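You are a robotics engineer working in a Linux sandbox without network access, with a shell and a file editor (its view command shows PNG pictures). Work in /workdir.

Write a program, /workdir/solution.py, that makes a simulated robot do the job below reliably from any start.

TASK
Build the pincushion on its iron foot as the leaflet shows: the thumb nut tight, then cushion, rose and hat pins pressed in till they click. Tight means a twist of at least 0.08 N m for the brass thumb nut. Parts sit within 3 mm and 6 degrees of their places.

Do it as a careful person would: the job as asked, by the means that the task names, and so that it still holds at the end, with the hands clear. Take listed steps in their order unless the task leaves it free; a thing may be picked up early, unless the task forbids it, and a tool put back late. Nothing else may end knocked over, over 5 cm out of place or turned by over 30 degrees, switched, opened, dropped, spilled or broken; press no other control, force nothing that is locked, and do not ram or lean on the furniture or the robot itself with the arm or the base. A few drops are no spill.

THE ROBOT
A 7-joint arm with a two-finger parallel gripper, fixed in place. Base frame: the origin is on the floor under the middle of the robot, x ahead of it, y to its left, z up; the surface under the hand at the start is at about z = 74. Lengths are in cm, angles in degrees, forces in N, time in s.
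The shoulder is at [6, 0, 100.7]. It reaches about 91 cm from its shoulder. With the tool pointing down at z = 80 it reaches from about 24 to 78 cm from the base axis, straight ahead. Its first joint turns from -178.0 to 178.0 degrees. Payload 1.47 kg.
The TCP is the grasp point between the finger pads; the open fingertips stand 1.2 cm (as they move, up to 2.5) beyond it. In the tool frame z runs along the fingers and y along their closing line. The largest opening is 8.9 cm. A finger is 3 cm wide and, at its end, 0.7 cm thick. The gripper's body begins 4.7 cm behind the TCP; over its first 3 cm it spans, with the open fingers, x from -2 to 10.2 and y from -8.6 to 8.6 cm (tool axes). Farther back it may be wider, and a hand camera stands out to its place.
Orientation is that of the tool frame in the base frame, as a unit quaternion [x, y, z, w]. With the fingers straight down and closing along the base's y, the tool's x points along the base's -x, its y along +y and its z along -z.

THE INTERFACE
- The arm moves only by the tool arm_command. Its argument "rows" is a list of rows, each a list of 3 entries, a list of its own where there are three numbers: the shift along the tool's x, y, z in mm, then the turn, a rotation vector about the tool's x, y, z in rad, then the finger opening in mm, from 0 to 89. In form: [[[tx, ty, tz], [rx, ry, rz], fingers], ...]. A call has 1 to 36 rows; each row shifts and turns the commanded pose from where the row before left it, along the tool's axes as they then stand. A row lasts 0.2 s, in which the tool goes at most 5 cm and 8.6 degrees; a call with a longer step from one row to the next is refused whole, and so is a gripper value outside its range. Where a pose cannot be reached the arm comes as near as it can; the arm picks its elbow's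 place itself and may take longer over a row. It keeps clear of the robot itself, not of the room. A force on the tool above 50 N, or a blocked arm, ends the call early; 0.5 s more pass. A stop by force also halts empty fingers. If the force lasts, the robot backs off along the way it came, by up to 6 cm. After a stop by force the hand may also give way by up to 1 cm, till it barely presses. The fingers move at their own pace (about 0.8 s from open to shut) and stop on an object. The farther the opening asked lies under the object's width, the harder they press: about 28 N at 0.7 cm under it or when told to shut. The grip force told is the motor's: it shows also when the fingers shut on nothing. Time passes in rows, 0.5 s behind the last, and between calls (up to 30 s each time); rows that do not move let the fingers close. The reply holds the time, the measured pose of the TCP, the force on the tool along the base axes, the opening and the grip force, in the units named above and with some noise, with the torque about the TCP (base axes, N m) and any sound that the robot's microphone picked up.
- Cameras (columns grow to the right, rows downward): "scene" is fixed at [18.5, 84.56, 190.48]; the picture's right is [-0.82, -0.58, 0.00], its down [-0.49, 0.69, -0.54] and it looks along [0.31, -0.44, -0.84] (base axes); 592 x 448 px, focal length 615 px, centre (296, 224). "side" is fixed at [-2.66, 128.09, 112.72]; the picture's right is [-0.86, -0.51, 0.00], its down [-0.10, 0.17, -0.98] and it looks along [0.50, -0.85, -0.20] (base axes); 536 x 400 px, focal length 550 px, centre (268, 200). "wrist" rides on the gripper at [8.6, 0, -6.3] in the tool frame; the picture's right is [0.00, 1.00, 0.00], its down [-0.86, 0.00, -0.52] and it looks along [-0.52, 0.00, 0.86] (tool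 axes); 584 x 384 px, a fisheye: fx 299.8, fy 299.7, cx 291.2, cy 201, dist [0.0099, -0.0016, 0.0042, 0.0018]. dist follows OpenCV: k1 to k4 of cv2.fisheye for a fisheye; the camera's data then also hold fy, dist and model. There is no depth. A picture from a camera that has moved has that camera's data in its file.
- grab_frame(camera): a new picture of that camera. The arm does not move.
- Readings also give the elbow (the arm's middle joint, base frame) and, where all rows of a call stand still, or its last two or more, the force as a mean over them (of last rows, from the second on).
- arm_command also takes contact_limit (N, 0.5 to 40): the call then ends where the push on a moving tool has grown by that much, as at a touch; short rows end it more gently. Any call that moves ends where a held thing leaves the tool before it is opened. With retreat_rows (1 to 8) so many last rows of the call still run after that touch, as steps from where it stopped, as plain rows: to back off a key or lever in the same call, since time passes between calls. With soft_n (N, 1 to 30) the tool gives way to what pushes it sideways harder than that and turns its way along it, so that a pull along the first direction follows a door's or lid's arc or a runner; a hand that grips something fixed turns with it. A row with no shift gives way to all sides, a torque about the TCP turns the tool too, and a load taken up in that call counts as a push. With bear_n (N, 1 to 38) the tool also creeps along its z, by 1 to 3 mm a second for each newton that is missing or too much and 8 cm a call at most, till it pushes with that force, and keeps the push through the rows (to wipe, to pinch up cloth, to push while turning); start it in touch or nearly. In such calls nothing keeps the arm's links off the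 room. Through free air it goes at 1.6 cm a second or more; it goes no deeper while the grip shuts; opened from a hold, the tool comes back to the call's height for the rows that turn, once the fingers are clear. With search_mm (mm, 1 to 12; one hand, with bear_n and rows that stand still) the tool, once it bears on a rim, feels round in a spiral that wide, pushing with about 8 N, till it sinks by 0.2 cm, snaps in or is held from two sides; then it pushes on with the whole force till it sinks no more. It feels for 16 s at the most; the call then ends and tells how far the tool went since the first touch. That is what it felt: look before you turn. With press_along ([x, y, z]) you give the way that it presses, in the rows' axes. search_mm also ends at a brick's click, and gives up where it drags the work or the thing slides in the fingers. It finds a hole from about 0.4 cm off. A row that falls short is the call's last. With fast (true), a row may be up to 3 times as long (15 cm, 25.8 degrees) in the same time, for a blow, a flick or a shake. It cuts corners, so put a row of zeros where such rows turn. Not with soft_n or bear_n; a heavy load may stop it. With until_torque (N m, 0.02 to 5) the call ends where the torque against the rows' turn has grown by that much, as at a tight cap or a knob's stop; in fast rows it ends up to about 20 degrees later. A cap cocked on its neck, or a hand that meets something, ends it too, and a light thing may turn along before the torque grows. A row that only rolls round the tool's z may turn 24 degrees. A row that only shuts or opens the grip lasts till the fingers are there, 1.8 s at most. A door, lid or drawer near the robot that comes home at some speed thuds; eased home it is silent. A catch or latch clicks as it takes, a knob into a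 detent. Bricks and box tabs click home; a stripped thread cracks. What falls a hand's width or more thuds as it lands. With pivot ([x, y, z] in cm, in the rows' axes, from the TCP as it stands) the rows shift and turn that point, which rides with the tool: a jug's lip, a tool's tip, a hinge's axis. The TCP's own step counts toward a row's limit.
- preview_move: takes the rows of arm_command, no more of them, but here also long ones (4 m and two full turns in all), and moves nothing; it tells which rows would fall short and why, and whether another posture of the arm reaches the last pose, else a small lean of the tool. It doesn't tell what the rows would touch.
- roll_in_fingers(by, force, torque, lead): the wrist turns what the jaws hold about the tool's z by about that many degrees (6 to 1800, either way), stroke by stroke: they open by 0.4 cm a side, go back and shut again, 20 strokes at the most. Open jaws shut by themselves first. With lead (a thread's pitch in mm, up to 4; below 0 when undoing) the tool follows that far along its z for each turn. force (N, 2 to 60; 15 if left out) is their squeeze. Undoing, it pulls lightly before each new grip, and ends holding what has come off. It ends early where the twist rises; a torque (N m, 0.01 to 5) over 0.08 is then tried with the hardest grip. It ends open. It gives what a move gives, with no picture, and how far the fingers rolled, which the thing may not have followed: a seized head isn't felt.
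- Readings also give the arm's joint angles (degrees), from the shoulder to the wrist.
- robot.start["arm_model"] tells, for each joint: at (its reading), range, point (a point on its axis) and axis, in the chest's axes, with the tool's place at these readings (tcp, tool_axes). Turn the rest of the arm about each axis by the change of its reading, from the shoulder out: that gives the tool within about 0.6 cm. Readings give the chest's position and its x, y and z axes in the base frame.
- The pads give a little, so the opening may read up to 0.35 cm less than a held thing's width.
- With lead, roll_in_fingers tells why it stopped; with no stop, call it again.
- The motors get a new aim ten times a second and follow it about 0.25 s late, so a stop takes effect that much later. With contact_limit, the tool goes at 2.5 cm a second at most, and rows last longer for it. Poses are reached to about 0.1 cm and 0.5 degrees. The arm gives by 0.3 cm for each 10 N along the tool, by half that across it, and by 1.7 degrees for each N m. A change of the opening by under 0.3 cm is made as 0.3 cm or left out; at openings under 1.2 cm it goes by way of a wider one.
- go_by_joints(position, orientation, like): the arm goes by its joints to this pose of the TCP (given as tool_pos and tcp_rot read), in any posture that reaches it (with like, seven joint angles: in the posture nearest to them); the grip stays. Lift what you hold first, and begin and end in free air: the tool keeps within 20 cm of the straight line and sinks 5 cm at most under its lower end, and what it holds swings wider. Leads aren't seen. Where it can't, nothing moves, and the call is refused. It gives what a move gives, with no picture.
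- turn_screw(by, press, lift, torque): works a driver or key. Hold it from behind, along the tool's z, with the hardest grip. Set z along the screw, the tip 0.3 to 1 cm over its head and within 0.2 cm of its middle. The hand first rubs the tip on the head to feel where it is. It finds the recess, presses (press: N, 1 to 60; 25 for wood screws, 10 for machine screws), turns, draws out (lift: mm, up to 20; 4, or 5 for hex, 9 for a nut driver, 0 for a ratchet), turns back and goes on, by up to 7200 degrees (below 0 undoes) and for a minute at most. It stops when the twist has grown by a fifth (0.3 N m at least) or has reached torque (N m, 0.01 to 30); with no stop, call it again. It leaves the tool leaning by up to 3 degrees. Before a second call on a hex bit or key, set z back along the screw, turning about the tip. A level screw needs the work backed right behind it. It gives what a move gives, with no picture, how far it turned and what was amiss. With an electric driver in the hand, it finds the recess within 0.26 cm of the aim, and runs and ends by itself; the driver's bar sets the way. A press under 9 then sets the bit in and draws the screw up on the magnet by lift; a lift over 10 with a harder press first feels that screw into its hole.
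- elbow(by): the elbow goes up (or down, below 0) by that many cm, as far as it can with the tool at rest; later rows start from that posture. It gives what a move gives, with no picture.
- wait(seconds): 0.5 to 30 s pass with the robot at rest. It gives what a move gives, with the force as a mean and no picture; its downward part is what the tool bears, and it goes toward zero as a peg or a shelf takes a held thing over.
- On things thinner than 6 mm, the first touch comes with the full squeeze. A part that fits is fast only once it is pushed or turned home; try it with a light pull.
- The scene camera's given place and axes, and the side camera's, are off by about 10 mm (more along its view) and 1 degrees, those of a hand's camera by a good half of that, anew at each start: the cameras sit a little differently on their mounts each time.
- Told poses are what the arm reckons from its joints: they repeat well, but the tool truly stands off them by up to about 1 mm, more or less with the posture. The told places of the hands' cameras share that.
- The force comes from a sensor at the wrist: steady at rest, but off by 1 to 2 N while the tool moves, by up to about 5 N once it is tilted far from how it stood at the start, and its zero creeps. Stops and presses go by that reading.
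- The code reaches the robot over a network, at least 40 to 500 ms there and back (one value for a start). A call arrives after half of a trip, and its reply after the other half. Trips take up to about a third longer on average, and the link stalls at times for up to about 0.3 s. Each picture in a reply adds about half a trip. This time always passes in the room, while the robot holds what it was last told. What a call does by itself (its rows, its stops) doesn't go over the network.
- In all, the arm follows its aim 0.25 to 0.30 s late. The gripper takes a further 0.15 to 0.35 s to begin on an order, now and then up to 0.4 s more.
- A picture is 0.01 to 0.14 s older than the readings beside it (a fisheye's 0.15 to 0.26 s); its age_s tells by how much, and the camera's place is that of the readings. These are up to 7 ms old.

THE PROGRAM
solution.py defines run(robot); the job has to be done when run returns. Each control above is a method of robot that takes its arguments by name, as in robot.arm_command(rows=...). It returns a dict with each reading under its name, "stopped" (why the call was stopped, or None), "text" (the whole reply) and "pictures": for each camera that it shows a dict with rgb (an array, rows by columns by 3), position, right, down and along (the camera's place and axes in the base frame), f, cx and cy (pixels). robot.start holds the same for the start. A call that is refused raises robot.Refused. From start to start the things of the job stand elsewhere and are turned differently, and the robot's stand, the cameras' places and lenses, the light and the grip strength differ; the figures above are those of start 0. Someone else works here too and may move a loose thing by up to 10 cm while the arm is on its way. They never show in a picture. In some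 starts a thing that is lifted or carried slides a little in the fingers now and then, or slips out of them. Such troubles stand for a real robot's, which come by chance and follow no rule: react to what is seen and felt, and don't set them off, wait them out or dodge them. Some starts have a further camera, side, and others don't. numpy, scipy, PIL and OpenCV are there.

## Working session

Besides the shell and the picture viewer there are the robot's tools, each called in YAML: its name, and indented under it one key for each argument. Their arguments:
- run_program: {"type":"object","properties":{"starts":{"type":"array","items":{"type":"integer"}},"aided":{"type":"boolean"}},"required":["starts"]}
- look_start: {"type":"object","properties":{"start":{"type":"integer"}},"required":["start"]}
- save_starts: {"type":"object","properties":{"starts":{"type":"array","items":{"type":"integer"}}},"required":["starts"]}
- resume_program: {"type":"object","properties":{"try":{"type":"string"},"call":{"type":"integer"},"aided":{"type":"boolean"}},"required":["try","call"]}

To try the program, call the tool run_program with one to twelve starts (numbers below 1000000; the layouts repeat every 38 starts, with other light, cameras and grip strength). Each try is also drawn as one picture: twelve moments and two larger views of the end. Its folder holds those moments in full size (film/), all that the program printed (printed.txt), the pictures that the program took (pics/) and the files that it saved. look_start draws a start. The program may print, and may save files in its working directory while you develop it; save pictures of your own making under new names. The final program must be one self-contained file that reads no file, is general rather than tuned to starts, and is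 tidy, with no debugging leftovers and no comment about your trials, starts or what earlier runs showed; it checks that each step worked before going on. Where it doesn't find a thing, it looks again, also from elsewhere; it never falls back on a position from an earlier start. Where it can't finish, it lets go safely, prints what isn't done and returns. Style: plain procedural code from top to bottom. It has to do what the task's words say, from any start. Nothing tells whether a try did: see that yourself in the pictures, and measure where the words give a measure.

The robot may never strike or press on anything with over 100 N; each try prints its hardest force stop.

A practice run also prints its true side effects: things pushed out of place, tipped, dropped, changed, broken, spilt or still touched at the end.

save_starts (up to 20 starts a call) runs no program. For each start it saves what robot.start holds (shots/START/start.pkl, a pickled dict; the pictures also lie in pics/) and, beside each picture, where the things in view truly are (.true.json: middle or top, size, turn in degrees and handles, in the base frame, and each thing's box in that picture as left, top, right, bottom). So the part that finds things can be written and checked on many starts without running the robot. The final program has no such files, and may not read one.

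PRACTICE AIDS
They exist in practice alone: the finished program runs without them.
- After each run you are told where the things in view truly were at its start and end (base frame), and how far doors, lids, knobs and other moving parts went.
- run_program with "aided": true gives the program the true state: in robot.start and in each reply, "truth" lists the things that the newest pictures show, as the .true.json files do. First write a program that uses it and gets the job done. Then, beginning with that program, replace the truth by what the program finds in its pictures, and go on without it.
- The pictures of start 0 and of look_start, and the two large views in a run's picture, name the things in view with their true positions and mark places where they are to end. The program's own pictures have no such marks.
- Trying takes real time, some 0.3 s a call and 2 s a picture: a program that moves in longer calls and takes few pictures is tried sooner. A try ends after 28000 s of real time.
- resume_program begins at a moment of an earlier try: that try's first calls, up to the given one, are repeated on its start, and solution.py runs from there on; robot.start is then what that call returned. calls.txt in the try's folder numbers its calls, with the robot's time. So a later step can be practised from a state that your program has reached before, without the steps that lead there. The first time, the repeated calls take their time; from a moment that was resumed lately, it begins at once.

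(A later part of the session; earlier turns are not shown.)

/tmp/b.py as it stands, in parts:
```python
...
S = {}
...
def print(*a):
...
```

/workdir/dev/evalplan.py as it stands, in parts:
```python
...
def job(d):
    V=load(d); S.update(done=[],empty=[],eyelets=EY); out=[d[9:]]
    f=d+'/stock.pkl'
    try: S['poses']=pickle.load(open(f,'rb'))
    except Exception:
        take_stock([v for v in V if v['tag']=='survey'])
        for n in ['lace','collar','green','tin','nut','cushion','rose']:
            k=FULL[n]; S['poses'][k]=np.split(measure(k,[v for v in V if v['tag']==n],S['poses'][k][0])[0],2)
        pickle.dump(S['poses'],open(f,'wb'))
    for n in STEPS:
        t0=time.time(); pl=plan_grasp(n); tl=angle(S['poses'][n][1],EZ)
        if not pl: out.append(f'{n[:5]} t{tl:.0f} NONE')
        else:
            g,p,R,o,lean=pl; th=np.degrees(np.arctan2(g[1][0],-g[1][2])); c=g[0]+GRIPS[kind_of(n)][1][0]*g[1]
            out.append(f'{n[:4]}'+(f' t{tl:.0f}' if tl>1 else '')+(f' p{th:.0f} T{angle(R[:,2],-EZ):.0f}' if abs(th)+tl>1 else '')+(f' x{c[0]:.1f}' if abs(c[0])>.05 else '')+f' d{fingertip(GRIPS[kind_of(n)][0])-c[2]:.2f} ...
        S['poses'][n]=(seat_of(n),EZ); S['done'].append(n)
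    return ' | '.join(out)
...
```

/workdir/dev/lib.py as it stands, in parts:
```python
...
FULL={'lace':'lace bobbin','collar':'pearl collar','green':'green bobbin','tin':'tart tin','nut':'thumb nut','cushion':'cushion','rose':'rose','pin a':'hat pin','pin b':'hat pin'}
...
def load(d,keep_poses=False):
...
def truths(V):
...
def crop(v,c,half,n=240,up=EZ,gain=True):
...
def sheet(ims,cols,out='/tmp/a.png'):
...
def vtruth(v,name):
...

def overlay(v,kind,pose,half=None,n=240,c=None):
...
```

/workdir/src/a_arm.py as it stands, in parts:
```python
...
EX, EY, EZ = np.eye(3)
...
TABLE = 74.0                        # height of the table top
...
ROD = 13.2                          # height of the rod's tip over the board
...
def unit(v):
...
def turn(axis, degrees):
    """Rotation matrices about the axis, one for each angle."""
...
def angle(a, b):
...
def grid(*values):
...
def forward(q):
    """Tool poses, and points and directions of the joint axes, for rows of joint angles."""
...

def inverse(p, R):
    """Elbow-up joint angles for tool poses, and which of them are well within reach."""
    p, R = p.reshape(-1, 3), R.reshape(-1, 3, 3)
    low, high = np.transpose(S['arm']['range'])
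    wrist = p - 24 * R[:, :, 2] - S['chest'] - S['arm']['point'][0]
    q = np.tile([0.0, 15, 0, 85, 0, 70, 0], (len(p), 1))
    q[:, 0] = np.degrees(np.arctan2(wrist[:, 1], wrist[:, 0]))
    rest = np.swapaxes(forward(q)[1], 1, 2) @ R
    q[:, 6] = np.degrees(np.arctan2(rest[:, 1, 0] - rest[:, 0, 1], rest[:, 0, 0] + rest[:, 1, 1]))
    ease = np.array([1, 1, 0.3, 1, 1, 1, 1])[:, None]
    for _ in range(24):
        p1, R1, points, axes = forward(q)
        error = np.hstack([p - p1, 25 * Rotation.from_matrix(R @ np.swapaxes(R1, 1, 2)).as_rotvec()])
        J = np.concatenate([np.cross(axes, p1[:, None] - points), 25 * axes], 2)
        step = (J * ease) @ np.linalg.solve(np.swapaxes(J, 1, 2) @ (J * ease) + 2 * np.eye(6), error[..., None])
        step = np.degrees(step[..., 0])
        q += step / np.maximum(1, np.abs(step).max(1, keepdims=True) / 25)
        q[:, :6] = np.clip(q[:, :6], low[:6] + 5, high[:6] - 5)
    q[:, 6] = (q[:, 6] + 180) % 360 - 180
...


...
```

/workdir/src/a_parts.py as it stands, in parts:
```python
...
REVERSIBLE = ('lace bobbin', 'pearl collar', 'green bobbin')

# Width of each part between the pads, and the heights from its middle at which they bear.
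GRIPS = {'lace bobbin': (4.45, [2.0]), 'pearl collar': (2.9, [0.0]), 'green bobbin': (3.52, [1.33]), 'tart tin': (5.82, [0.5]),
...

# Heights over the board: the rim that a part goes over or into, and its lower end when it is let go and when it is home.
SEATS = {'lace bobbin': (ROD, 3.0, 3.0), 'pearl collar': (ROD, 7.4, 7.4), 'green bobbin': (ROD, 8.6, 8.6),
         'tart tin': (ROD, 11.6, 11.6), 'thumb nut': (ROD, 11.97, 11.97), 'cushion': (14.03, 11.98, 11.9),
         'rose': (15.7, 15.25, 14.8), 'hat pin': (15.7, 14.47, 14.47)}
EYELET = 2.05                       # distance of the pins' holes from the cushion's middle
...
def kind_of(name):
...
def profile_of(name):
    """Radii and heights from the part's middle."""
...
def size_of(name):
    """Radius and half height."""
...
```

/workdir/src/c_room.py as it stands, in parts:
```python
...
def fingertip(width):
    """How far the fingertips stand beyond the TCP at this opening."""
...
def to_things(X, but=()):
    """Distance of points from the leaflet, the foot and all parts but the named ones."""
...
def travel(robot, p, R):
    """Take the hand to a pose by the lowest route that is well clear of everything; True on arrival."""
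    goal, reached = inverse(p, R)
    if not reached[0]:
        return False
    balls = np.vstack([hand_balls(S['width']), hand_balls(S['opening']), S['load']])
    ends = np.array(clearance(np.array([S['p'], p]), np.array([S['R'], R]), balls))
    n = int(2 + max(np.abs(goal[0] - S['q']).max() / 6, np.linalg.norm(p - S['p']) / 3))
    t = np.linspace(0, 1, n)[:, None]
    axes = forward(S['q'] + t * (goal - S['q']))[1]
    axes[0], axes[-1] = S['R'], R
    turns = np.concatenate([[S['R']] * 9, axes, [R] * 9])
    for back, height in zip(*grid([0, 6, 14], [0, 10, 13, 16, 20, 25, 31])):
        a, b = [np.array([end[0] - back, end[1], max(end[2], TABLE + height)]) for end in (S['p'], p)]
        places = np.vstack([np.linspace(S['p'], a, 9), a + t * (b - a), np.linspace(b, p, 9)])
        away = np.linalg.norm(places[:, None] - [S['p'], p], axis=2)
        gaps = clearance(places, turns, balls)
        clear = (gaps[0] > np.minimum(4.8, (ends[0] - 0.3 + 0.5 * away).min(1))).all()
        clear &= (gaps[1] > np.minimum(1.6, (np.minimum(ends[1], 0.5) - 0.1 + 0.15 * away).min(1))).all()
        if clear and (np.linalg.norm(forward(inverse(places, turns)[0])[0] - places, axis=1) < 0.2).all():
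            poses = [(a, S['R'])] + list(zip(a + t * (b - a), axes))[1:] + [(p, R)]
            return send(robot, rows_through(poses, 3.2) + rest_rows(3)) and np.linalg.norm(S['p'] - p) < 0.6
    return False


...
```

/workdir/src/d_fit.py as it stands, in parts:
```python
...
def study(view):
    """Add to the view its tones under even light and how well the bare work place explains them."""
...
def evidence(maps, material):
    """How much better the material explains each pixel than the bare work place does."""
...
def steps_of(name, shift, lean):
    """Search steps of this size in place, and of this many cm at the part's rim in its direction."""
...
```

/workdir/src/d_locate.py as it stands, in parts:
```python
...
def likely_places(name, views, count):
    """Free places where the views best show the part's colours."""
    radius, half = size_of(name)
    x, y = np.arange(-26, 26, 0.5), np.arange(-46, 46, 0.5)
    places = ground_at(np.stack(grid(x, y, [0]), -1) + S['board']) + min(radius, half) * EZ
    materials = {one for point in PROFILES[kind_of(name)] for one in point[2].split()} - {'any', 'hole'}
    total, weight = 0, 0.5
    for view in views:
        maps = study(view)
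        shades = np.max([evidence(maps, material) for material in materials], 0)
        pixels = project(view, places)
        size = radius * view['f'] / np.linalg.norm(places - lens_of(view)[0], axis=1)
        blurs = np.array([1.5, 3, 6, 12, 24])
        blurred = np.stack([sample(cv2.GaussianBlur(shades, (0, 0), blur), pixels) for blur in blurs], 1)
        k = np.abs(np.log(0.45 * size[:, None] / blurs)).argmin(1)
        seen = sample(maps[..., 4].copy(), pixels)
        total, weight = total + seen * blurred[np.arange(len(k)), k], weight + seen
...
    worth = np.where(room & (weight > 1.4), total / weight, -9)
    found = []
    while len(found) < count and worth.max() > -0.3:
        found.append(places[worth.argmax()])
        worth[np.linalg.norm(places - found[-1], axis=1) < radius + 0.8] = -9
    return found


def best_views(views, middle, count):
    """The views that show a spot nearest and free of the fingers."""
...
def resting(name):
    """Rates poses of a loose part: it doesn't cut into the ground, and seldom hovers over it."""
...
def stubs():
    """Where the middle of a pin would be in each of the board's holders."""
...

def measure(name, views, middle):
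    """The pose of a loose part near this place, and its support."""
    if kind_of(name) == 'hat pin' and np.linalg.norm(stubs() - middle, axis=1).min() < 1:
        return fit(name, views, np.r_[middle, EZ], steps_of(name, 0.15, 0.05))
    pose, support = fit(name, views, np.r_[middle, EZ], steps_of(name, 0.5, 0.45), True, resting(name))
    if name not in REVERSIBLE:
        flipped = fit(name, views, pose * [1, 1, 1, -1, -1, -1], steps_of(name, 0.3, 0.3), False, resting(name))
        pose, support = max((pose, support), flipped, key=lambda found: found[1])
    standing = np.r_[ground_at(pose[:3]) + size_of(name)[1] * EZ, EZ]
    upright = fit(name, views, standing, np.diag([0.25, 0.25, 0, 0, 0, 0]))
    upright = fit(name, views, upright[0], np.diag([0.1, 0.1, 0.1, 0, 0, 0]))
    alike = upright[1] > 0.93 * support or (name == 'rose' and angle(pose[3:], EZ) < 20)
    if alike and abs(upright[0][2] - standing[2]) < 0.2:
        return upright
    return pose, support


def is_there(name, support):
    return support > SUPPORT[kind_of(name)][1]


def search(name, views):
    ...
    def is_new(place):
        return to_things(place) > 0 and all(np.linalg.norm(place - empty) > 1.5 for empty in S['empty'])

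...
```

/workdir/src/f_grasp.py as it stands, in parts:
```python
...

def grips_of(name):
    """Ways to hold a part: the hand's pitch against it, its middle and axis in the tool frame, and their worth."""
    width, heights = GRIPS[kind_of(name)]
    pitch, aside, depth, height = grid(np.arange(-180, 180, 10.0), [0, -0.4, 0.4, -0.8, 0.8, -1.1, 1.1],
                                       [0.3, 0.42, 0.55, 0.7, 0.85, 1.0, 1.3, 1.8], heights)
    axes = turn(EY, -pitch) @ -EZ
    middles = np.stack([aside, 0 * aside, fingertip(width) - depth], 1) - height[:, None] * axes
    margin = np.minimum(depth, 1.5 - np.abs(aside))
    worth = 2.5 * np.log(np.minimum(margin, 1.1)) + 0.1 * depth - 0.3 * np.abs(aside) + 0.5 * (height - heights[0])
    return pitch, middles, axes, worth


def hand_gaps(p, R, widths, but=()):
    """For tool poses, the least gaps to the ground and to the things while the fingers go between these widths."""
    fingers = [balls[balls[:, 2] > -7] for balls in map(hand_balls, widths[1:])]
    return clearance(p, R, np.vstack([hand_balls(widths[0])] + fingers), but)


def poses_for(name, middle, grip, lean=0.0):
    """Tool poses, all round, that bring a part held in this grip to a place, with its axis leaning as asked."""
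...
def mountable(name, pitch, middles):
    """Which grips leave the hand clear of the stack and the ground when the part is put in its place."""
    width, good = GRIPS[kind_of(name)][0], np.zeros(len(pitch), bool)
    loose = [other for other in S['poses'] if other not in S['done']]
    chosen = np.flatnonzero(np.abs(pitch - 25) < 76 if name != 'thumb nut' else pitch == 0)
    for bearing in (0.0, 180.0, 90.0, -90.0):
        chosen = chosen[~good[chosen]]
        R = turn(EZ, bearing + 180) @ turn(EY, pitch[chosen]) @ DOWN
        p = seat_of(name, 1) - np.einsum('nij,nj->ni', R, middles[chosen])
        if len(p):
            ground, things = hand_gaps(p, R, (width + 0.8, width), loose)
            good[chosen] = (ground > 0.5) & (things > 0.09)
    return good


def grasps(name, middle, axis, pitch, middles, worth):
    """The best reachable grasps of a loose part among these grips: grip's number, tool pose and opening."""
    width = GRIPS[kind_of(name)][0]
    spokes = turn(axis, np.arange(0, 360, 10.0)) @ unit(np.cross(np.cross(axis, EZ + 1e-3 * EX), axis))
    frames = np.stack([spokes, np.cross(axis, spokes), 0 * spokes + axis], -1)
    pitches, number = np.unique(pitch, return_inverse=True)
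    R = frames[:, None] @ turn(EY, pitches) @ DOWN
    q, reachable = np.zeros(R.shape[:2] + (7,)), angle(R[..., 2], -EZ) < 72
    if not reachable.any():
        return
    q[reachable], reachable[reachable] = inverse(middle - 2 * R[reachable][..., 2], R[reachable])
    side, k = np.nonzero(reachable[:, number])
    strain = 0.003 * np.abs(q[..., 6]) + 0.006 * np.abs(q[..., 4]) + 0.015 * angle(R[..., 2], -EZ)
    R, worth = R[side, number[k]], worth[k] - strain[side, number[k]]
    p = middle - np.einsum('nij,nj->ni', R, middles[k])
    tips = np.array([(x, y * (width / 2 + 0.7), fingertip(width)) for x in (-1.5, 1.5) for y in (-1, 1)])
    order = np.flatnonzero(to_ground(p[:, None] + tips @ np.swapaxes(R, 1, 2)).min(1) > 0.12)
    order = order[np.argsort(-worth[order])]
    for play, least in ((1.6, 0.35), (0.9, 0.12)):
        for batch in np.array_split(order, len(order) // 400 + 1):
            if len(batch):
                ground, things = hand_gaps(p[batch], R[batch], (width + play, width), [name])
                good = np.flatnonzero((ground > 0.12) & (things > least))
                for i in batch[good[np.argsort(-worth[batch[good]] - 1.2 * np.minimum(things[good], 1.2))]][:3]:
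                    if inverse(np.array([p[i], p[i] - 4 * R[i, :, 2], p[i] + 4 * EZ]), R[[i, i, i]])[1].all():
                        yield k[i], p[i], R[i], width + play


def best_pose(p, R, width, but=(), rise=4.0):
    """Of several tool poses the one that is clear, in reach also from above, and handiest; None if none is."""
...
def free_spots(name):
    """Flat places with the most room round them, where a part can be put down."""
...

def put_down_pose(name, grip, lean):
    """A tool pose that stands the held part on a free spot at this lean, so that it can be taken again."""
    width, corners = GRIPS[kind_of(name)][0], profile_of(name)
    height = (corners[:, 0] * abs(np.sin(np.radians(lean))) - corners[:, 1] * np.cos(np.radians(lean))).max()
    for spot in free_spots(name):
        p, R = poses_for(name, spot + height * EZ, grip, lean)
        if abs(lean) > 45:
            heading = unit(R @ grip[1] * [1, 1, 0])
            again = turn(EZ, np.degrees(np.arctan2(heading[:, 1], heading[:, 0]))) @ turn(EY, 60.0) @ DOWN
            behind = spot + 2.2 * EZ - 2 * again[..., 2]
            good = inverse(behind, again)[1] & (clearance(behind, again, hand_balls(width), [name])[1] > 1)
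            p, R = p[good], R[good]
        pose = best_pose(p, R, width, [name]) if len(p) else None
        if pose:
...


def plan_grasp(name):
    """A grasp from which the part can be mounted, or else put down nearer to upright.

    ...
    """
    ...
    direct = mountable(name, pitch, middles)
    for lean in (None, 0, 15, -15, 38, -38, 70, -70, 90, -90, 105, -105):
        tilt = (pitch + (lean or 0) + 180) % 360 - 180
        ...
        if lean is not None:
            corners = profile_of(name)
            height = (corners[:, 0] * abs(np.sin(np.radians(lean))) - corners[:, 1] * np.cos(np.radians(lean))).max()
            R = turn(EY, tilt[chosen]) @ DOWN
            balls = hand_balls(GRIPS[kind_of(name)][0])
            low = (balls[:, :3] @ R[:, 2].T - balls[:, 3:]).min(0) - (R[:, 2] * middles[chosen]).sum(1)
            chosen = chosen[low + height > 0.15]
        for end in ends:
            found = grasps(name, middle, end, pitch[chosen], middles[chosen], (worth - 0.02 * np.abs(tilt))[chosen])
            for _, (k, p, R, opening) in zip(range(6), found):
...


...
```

```bash
cd /workdir; python3 - <<'E'
s=open('src/a_parts.py').read()
a=s.index("# Width of each part between"); b=s.index("# Heights over the board: the rim")
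s=s[:a]+"""# Width of each part between the pads, the height from its middle at which they bear, and how far round its rim they do.
GRIPS = {'lace bobbin': (4.45, 2.0, 0), 'pearl collar': (2.9, 0.15, 0), 'green bobbin': (3.52, 1.33, 0),
         'tart tin': (5.82, 0.5, 0), 'thumb nut': (2.45, 0.4, 0.1), 'cushion': (5.78, 0.3, 0), 'rose': (3.0, 0.2, 0.45),
         'hat pin': (1.35, 1.85, 0)}

"""+s[b:]
s=s.replace("'thumb nut': (ROD, 11.97, 11.97)","'thumb nut': (ROD, 12.7, 11.97)").replace("'rose': (15.7, 15.25, 14.8)","'rose': (15.7, 15.3, 14.8)")
open('src/a_parts.py','w').write(s)

s=open('src/d_locate.py').read()
s=s.replace("""        return upright
    return pose, support""","""        return np.r_[upright[0][:2], standing[2:]], upright[1]
    return pose, support""")
s=s.replace("""        return fit(name, views, np.r_[middle, EZ], steps_of(name, 0.15, 0.05))""","""        return fit(name, views, np.r_[middle, EZ], np.diag([0.15, 0.15, 0.15, 0, 0, 0]))""")
open('src/d_locate.py','w').write(s)

s=open('src/a_arm.py').read()
s=s.replace("""    return q, (np.linalg.norm(error, axis=1) < 0.05) & (np.abs(q[:, 6]) < 168) & (q[:, 3] < 150)
""","""    forearm = points[:, 5, None] + np.array([0, 0.25, 0.5])[:, None] * (points[:, 3] - points[:, 5])[:, None]
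    clear = (points[:, 5, 2] > TABLE + 10.5) & (to_things(forearm).min(1) > 8)
    return q, (np.linalg.norm(error, axis=1) < 0.05) & (np.abs(q[:, 6]) < 168) & (q[:, 3] < 150) & clear
""")
s=s.replace("and which of them are well within reach.","and which of them are well within reach with the forearm clear.")
open('src/a_arm.py','w').write(s)

s=open('src/c_room.py').read()
s=s.replace("""        if clear and (np.linalg.norm(forward(inverse(places, turns)[0])[0] - places, axis=1) < 0.2).all():
""","""        if clear and (inverse(places, turns, 180)[1] | (away[:, 0] < 4)).all():
""")
open('src/c_room.py','w').write(s)
s=open('src/a_arm.py').read()
s=s.replace("def inverse(p, R):","def inverse(p, R, roll=168):").replace("(np.abs(q[:, 6]) < 168)","(np.abs(q[:, 6]) <= roll)")
open('src/a_arm.py','w').write(s)

s=open('src/f_grasp.py').read()
a=s.index("def grips_of("); b=s.index("def hand_gaps")
s=s[:a]+'''def grips_of(name):
    """Ways to hold a part: the hand's pitch against it, its middle and axis in the tool frame, and their worth."""
    width, height, span = GRIPS[kind_of(name)]
    pitch, aside, depth = grid(np.arange(-180, 180, 10.0), [-1.1, -0.85, -0.65, -0.4, 0, 0.4, 0.65, 0.85, 1.1],
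                               [0.35, 0.48, 0.58, 0.7, 0.8, 0.9, 1.0, 1.3, 1.8])
    axes = turn(EY, -pitch) @ -EZ
    middles = np.stack([aside, 0 * aside, fingertip(width) - depth], 1) - height * axes
    margin = np.minimum(depth - span * np.abs(axes[:, 0]), 1.5 - np.abs(aside) - span * np.abs(axes[:, 2])) + span / 2
    worth = 2.5 * np.log(np.clip(margin, 0.1, 1.0)) + 0.1 * depth - 0.5 * np.abs(aside)
    return pitch, middles, axes, worth


def awkward(tilt):
    """The cost of working with the hand tilted so far from straight down."""
    return 0.01 * np.abs(tilt) + (tilt / 55) ** 2


'''+s[b:]
s=s.replace("np.flatnonzero(np.abs(pitch - 25) < 76 if name != 'thumb nut' else pitch == 0)","np.flatnonzero(np.abs(pitch - 20) < 81)")
s=s.replace("+ 0.015 * angle(R[..., 2], -EZ)","+ awkward(angle(R[..., 2], -EZ))")
s=s.replace("(worth - 0.02 * np.abs(tilt))[chosen]","(worth - awkward(tilt))[chosen]")
a=s.index("def put_down_pose("); b=s.index("def plan_grasp")
s=s[:a]+'''def height_of(name, lean):
    """How high the part's middle is when it touches the ground at this lean."""
    return (profile_of(name) @ [abs(np.sin(np.radians(lean))), -np.cos(np.radians(lean))]).max()


def put_down_pose(name, grip, lean):
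    """A tool pose that brings the held part down to a free spot at this lean; None if there is none."""
    width = GRIPS[kind_of(name)][0]
    for spot in free_spots(name):
        p, R = poses_for(name, spot + height_of(name, lean) * EZ, grip, lean)
        p[:, 2] += np.clip(0.15 - hand_gaps(p, R, (width + 0.8, width))[0], 0, 0.6)
        pose = best_pose(p, R, width, [name])
        if pose:
            return pose
    return None


'''+s[b:]
s=s.replace("""            corners = profile_of(name)
            height = (corners[:, 0] * abs(np.sin(np.radians(lean))) - corners[:, 1] * np.cos(np.radians(lean))).max()
""","").replace("chosen[low + height > 0.15]","chosen[low + height_of(name, lean) > -0.15]")
s=s.replace("90, -90, 105, -105):","90, -90, 105, -105, 115, -115):")
open('src/f_grasp.py','w').write(s)
E
rm runs/*/stock.pkl; sed -i 's/GRIPS\[kind_of(n)\]\[1\]\[0\]/GRIPS[kind_of(n)][1]/' dev/evalplan.py
sed -i "s/S.update(done=\[\],empty=\[\],eyelets=EY)/S.update(done=[],empty=[],eyelets=EY,q=np.array([0,10,0,90,0,80,0.]))/" dev/evalplan.py
time python3 dev/evalplan.py 'runs/01[23]_*'
```

```text
start43 | lace t90 p-60 T30 d1.30 | pear x-0.8 d0.58 | gree d1.80 | tart d0.90 | thum x-0.8 d0.58 | cush d1.00 | rose t35 p-40 T13 x1.1 d0.35 | hat  d1.80 | hat  d1.80
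start63 | lace p10 T10 d0.90 | pear p30 T30 x-1.1 d0.48 | gree d1.80 | tart d0.90 | thum d1.00 | cush d1.00 | rose d0.80 | hat  d1.00 | hat  d1.80
start40 | lace p-10 T10 d0.90 | pear d0.58 | gree d1.80 | tart d0.90 | thum t179 p-180 T1 x-0.4 d0.35 LEAN-115 | cush d1.00 | rose d0.80 | hat  d1.30 | hat  d1.80
start41 | lace p-10 T10 d0.90 | pear d0.58 | gree t21 p20 T1 d1.80 | tart d0.90 | thum d1.00 | cush t26 p30 T6 x0.6 d0.80 | rose t6 p0 T6 d0.80 | hat  d1.30 | hat  d1.80
start42 | lace t22 p20 T2 d1.00 | pear x-0.7 d0.48 | gree d1.80 | tart d0.90 | thum d1.00 | cush t19 p0 T19 d1.00 | rose d0.80 | hat  d1.30 | hat  d1.80
start47 | lace t123 p80 T24 d1.00 | pear d0.58 | gree d1.80 | tart d0.90 | thum d1.00 | cush d1.00 | rose t38 p-30 T8 x0.8 d0.48 | hat  d1.80 | hat  d1.80
start49 | lace d0.80 | pear d0.58 | gree t90 p90 T0 d1.30 | tart d0.90 | thum d1.00 | cush d1.00 | rose t66 p-50 T18 x0.8 d0.48 | hat  d1.30 | hat  d1.80
start50 | lace p10 T10 d0.90 | pear d0.58 | gree t24 p-20 T4 x-0.7 d1.80 | tart d0.90 | thum d1.00 | cush t27 p-20 T8 x-0.4 d1.00 | rose d0.80 | hat  d1.80 | hat  d1.80
start53 | lace p-10 T10 d0.90 | pear t42 p-40 T7 x1.1 d0.48 | gree d1.80 | tart d0.90 | thum d1.00 | cush d1.00 | rose d0.80 | hat  d1.80 | hat  d1.80
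start54 | lace p10 T10 d0.90 | pear d0.58 | gree p10 T10 d1.80 | tart d0.90 | thum t68 p90 T22 x-0.4 d0.58 | cush d1.00 | rose t36 p0 T36 x0.4 d0.58 | hat  d1.30 | hat  d1.80
start58 | lace p-10 T10 d0.90 | pear d0.58 | gree d1.80 | tart d0.90 | thum t89 p-90 T10 d0.58 LEAN70 | cush d1.00 | rose d0.80 | hat  d1.00 | hat  d1.80
start60 | lace p-10 T10 d0.90 | pear d0.58 | gree d1.80 | tart d0.90 | thumb t178 NONE | cush d1.00 | rose d0.80 | hat  d1.80 | hat  d1.80
start72 | lace p10 T10 d0.90 | pear d0.58 | gree d1.80 | tart d0.90 | thum d1.00 | cush t23 p-20 T3 d1.00 | rose t160 p-110 T50 x-1.1 d0.48 LEAN90 | hat  d1.30 | hat  d1.80
start74 | lace p10 T10 d0.90 | pear p10 T10 x-0.7 d0.48 | gree t90 p80 T14 x0.4 d1.00 | tart d0.90 | thum t68 p90 T22 x-0.4 d0.70 | cush d1.00 | rose d0.80 | hat  d1.30 | hat  d1.80
real	5m5.401s
user	8m50.364s
sys	0m1.930s
```

```bash
cd /workdir; cat > /tmp/l.py <<'E'
exec(open('/workdir/dev/lib.py').read())
ims=[]
for d in ('runs/013_start49','runs/013_start41'):
    V=load(d); S.update(done=[],empty=[]); W=[v for v in V if v['tag']=='rose']; c=np.array(vtruth(W[0],'rose')['centre']); P=pickle.load(open(d+'/stock.pkl','rb'))['rose']; print(c,P)
    for k in range(3):
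        pose,s=fit('rose',W,np.r_[c,EZ],steps_of('rose',.5,.45),True,resting('rose')); 
        up=fit('rose',W,np.r_[c,EZ],np.diag([.1,.1,.1,0,0,0])); print(pose,angle(pose[3:],EZ),s,up)
    for v in W: ims.append(overlay(v,'rose',np.concatenate(P),2.5,n=200,c=c))
    for v in W:
        e=evidence(study(v),'petal bud'); ims.append(crop(dict(v,rgb=np.uint8(np.dstack([e*127+128]*3))),c,2.5,n=200,gain=False))
sheet(ims,8)
E
python3 /tmp/l.py
```

```text
[56.6 19.9 76.2] [array([62.54, 38.88, 75.46]), array([-0.12, -0.91,  0.41])]
[56.61 19.96 76.14 -0.11 -0.02  0.99] 6.39426596699884 0.3674071932654116 (array([56.59, 19.97, 76.17,  0.  ,  0.  ,  1.  ]), np.float64(0.3575440434926461))
[56.58 19.97 76.21 -0.12 -0.16  0.98] 11.489995455704179 0.3748876247803237 (array([56.59, 19.97, 76.17,  0.  ,  0.  ,  1.  ]), np.float64(0.3574980390800574))
[56.58 19.97 76.21 -0.12 -0.16  0.98] 11.475779147407682 0.3747637935034094 (array([56.59, 19.97, 76.17,  0.  ,  0.  ,  1.  ]), np.float64(0.35755880012312974))
[47.  18.1 76.2] [array([47.05, 17.91, 76.19]), array([0.11, 0.01, 0.99])]
[47.05 17.9  76.18  0.12  0.01  0.99] 6.683654464033079 0.305065916620875 (array([47.14, 17.95, 76.15,  0.  ,  0.  ,  1.  ]), np.float64(0.29402473242947513))
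[47.05 17.9  76.18  0.11  0.01  0.99] 6.516356134642934 0.3050399138937411 (array([47.14, 17.95, 76.15,  0.  ,  0.  ,  1.  ]), np.float64(0.2939952855917385))
[47.05 17.9  76.18  0.11  0.01  0.99] 6.626602224742988 0.30505960503816876 (array([47.14, 17.95, 76.15,  0.  ,  0.  ,  1.  ]), np.float64(0.2940381389543986))
```

View /tmp/a.png

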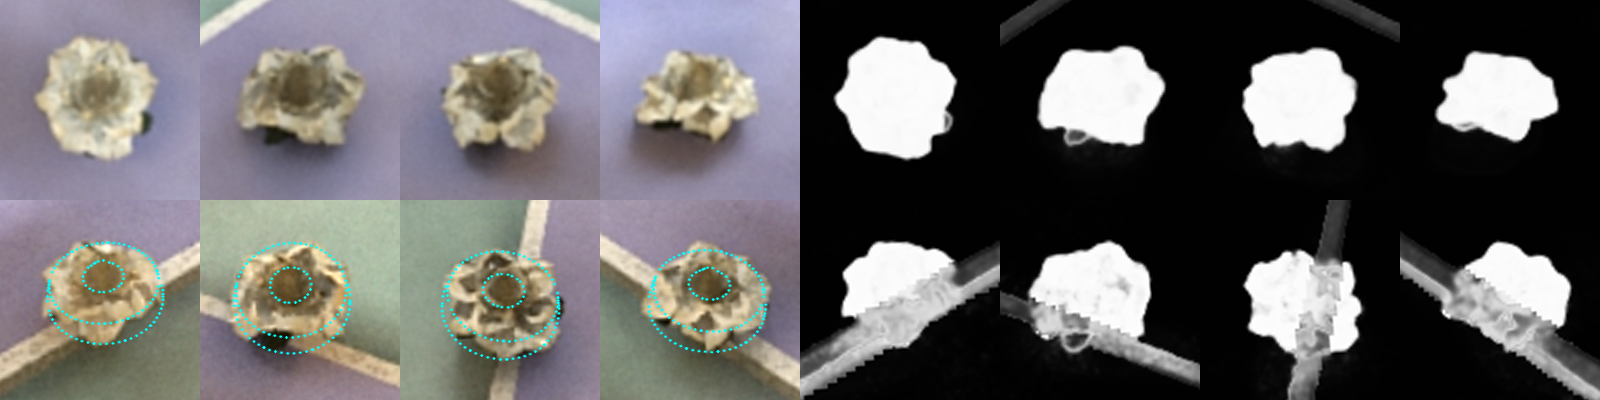

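```bash
cd /workdir; cat > /tmp/l.py <<'E'
exec(open('/workdir/dev/lib.py').read())
V=load('runs/013_start49'); S.update(done=[],empty=[]); W=[v for v in V if v['tag']=='survey']; T=truths(W)
P=pickle.load(open('runs/013_start49/stock.pkl','rb'))
for k,t in T.items(): print(k,t['centre'],P.get(FULL.get(k)))
S['poses']={k:v for k,v in P.items() if k!='rose' and 'pin' not in k}
for p in likely_places('rose',W,5):
    print(p,to_things(p),measure('rose',best_views(W,p,4),p))
E
python3 /tmp/l.py
```

```text
lace [73.2, 8.2, 77.3] [array([73.2 ,  8.29, 77.28]), array([0., 0., 1.])]
collar [61.4, 27.9, 75.7] [array([61.4 , 27.98, 75.69]), array([0., 0., 1.])]
green [62.6, 39.7, 75.7] [array([62.58, 39.84, 75.69]), array([ 0.15, -0.99,  0.  ])]
tin [70.5, -4.0, 75.7] [array([70.49, -3.93, 75.69]), array([0., 0., 1.])]
nut [70.5, -12.5, 76.1] [array([ 70.49, -12.42,  76.12]), array([0., 0., 1.])]
cushion [54.1, -2.5, 77.0] [array([54.12, -2.44, 76.99]), array([0., 0., 1.])]
rose [56.6, 19.9, 76.2] [array([62.54, 38.88, 75.46]), array([-0.12, -0.91,  0.41])]
pin a [59.0, -11.5, 78.4] None
pin b [59.0, -16.3, 78.4] None
iron foot [64.5, 8.0, 81.7] None
lilac project board [64.5, 8.0, 75.3] None
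pincushion leaflet [90.8, 5.6, 87.3] None
cream t-shirt [64.3, -54.0, 77.2] None
[56.53 20.05 76.19] 7.355125853402823 (array([56.58, 19.96, 76.19,  0.  ,  0.  ,  1.  ]), np.float64(0.4178263877682339))
[63.03 37.55 75.09] 0.8450217981058568 (array([62.64, 38.83, 75.71,  0.12, -0.99,  0.08]), np.float64(0.3329416050951059))
[62.53 42.55 75.09] 1.1920736186784298 (array([62.69, 37.52, 76.04,  0.01, -0.47,  0.88]), np.float64(0.41479510368797423))
[63.03 35.55 76.19] 2.8215238561089544 (array([63.04, 39.23, 75.46,  0.16, -0.93,  0.33]), np.float64(0.36402813255251903))
[75.53 10.55 76.19] 0.9475852704822678 (array([73.52,  9.13, 76.5 , -0.07,  0.13,  0.99]), np.float64(0.24774492419858807))
```

```bash
cd /workdir; python3 - <<'E'
s=open('src/d_locate.py').read()
a=s.index("def measure("); b=s.index("def is_there")
s=s[:a]+'''def has_room(name, places):
    return to_things(places, [name]) > 0.75 * size_of(name).min()


def measure(name, views, middle):
    """The pose of a loose part near this place, and its support."""
    if kind_of(name) == 'hat pin' and np.linalg.norm(stubs() - middle, axis=1).min() < 1:
        return fit(name, views, np.r_[middle, EZ], np.diag([0.15, 0.15, 0.15, 0, 0, 0]))
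    pose, support = fit(name, views, np.r_[middle, EZ], steps_of(name, 0.5, 0.45), True, resting(name))
    if name not in REVERSIBLE:
        flipped = fit(name, views, pose * [1, 1, 1, -1, -1, -1], steps_of(name, 0.3, 0.3), False, resting(name))
        pose, support = max((pose, support), flipped, key=lambda found: found[1])
    upright, share = fit(name, views, np.r_[pose[:3], EZ], np.diag([0.25, 0.25, 0.25, 0, 0, 0]))
    levels = S['board'][2] + size_of(name)[1] - np.array([0, BOARD[2]])
    levels = levels[np.abs(levels - upright[2]) < 0.2]
    if len(levels) and (share > 0.93 * support or (name == 'rose' and angle(pose[3:], EZ) < 20)):
        pose, support = np.r_[upright[:2], levels[0], EZ], share
    return pose, support if has_room(name, pose[:3]) else -1.0


'''+s[b:]
s=s.replace("""    room = to_things(places, [name]) > 0.75 * min(radius, half)
    worth = np.where(room & (weight > 1.4), total / weight, -9)""","""    worth = np.where(has_room(name, places) & (weight > 1.4), total / weight, -9)""")
s=s.replace("return to_things(place) > 0 and all(","return has_room(name, place) and all(")
open('src/d_locate.py','w').write(s)

s=open('src/a_parts.py').read()
a=s.index("# Width of each part between"); b=s.index("# Heights over the board: the rim")
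s=s[:a]+"""# Width of each part between the pads, heights from its middle at which they may bear, and how far round its rim they do.
GRIPS = {'lace bobbin': (4.45, [2.0], 0), 'pearl collar': (2.9, [0.15], 0), 'green bobbin': (3.52, [1.33], 0),
         'tart tin': (5.82, [0.5], 0), 'thumb nut': (2.45, [0.5, 0.1], 0.1), 'cushion': (5.78, [0.3], 0),
         'rose': (3.0, [0.2], 0.45), 'hat pin': (1.35, [1.85], 0)}

"""+s[b:]
open('src/a_parts.py','w').write(s)
s=open('src/f_grasp.py').read()
s=s.replace("width, height, span = GRIPS","width, heights, span = GRIPS").replace("    pitch, aside, depth = grid(","    pitch, aside, depth, height = grid(")
s=s.replace("""                               [0.35, 0.48, 0.58, 0.7, 0.8, 0.9, 1.0, 1.3, 1.8])""","""                                       [0.35, 0.48, 0.58, 0.7, 0.8, 0.9, 1.0, 1.3, 1.8], heights)""")
s=s.replace("- height * axes","- height[:, None] * axes").replace("- 0.5 * np.abs(aside)\n","- 0.5 * np.abs(aside) + 1.5 * (height - heights[0])\n")
s=s.replace("return 0.01 * np.abs(tilt) + (tilt / 55) ** 2","return 0.02 * np.abs(tilt) + (tilt / 55) ** 2")
s=s.replace("""        pose = best_pose(p, R, width, [name])
        if pose:""","""        sideways = np.abs(R @ grip[1] @ unit(spot * [1, 1, 0])) < 0.6
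        pose = best_pose(p[sideways], R[sideways], width, [name])
        if pose:""")
s=s.replace("brings the held part down to a free spot at this lean;","brings the held part down to a free spot, leaning so far to the robot's left or right;")
open('src/f_grasp.py','w').write(s)
E
rm runs/013_start{41,49}/stock.pkl; sed -i 's/GRIPS\[kind_of(n)\]\[1\]\*/GRIPS[kind_of(n)][1][0]*/' dev/evalplan.py
time python3 dev/evalplan.py 'runs/01[23]_*'
```

```text
start43 | lace t90 p-60 T30 d1.30 | pear x-0.8 d0.58 | gree d1.80 | tart d0.90 | thum x-0.8 d0.70 | cush d1.00 | rose t35 p-40 T13 x1.1 d0.35 | hat  d1.80 | hat  d1.80
start63 | lace p10 T10 d0.90 | pear p30 T30 x-1.1 d0.48 | gree d1.80 | tart d0.90 | thum d1.30 | cush d1.00 | rose d0.80 | hat  d1.00 | hat  d1.80
start40 | lace d0.80 | pear d0.58 | gree d1.80 | tart d0.90 | thum t179 p-130 T51 x-1.2 d0.09 LEAN105 | cush d1.00 | rose d0.80 | hat  d1.30 | hat  d1.80
start41 | lace d0.80 | pear d0.58 | gree t21 p20 T1 d1.80 | tart d0.90 | thum d1.30 | cush t26 p20 T16 x-0.8 d0.70 | rose d0.80 | hat  d1.30 | hat  d1.80
start42 | lace t22 p20 T2 d1.00 | pear x-0.7 d0.48 | gree d1.80 | tart d0.90 | thum d1.30 | cush t19 p0 T19 d1.00 | rose d0.80 | hat  d1.30 | hat  d1.80
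start47 | lace t123 p80 T24 x0.4 d1.00 | pear d0.58 | gree d1.80 | tart d0.90 | thum d1.30 | cush d1.00 | rose t38 p-30 T8 x0.8 d0.48 | hat  d1.80 | hat  d1.80
start49 | lace d0.80 | pear d0.58 | gree t90 p80 T10 d1.30 | tart d0.90 | thum d1.30 | cush d1.00 | rose d0.80 | hat  d1.30 | hat  d1.80
start50 | lace p10 T10 d0.90 | pear d0.58 | gree t24 p-20 T4 x-0.4 d0.80 | tart d0.90 | thum d1.30 | cush t27 p-20 T8 x-0.4 d1.00 | rose d0.80 | hat  d1.80 | hat  d1.80
start53 | lace d0.80 | pear t42 p-40 T7 x1.1 d0.48 | gree d1.80 | tart d0.90 | thum d1.30 | cush d1.00 | rose d0.80 | hat  d1.80 | hat  d1.80
start54 | lace d0.80 | pear d0.58 | gree p10 T10 d1.80 | tart d0.90 | thum t68 p90 T22 x-0.4 d0.48 | cush d1.00 | rose t36 p0 T36 x0.4 d0.58 | hat  d1.30 | hat  d1.80
start58 | lace d0.80 | pear d0.58 | gree d1.80 | tart d0.90 | thum t89 p-90 T10 x-0.4 d0.58 LEAN70 | cush d1.00 | rose d0.80 | hat  d1.00 | hat  d1.80
start60 | lace d0.80 | pear d0.58 | gree d1.80 | tart d0.90 | thum t178 p170 T11 x-0.6 d-0.04 LEAN-105 | cush d1.00 | rose d0.80 | hat  d1.80 | hat  d1.80
start72 | lace d0.80 | pear d0.58 | gree d1.80 | tart d0.90 | thum d1.30 | cush t23 p-20 T3 d1.00 | rose t160 p-110 T50 x-1.1 d0.48 LEAN90 | hat  d1.30 | hat  d1.80
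start74 | lace d0.80 | pear p10 T10 x-0.7 d0.48 | gree t90 p80 T14 x0.4 d1.00 | tart d0.90 | thum t68 p90 T22 x-0.4 d0.80 | cush d1.00 | rose d0.80 | hat  d1.30 | hat  d1.80
real	1m12.299s
user	2m13.113s
sys	0m2.052s
```

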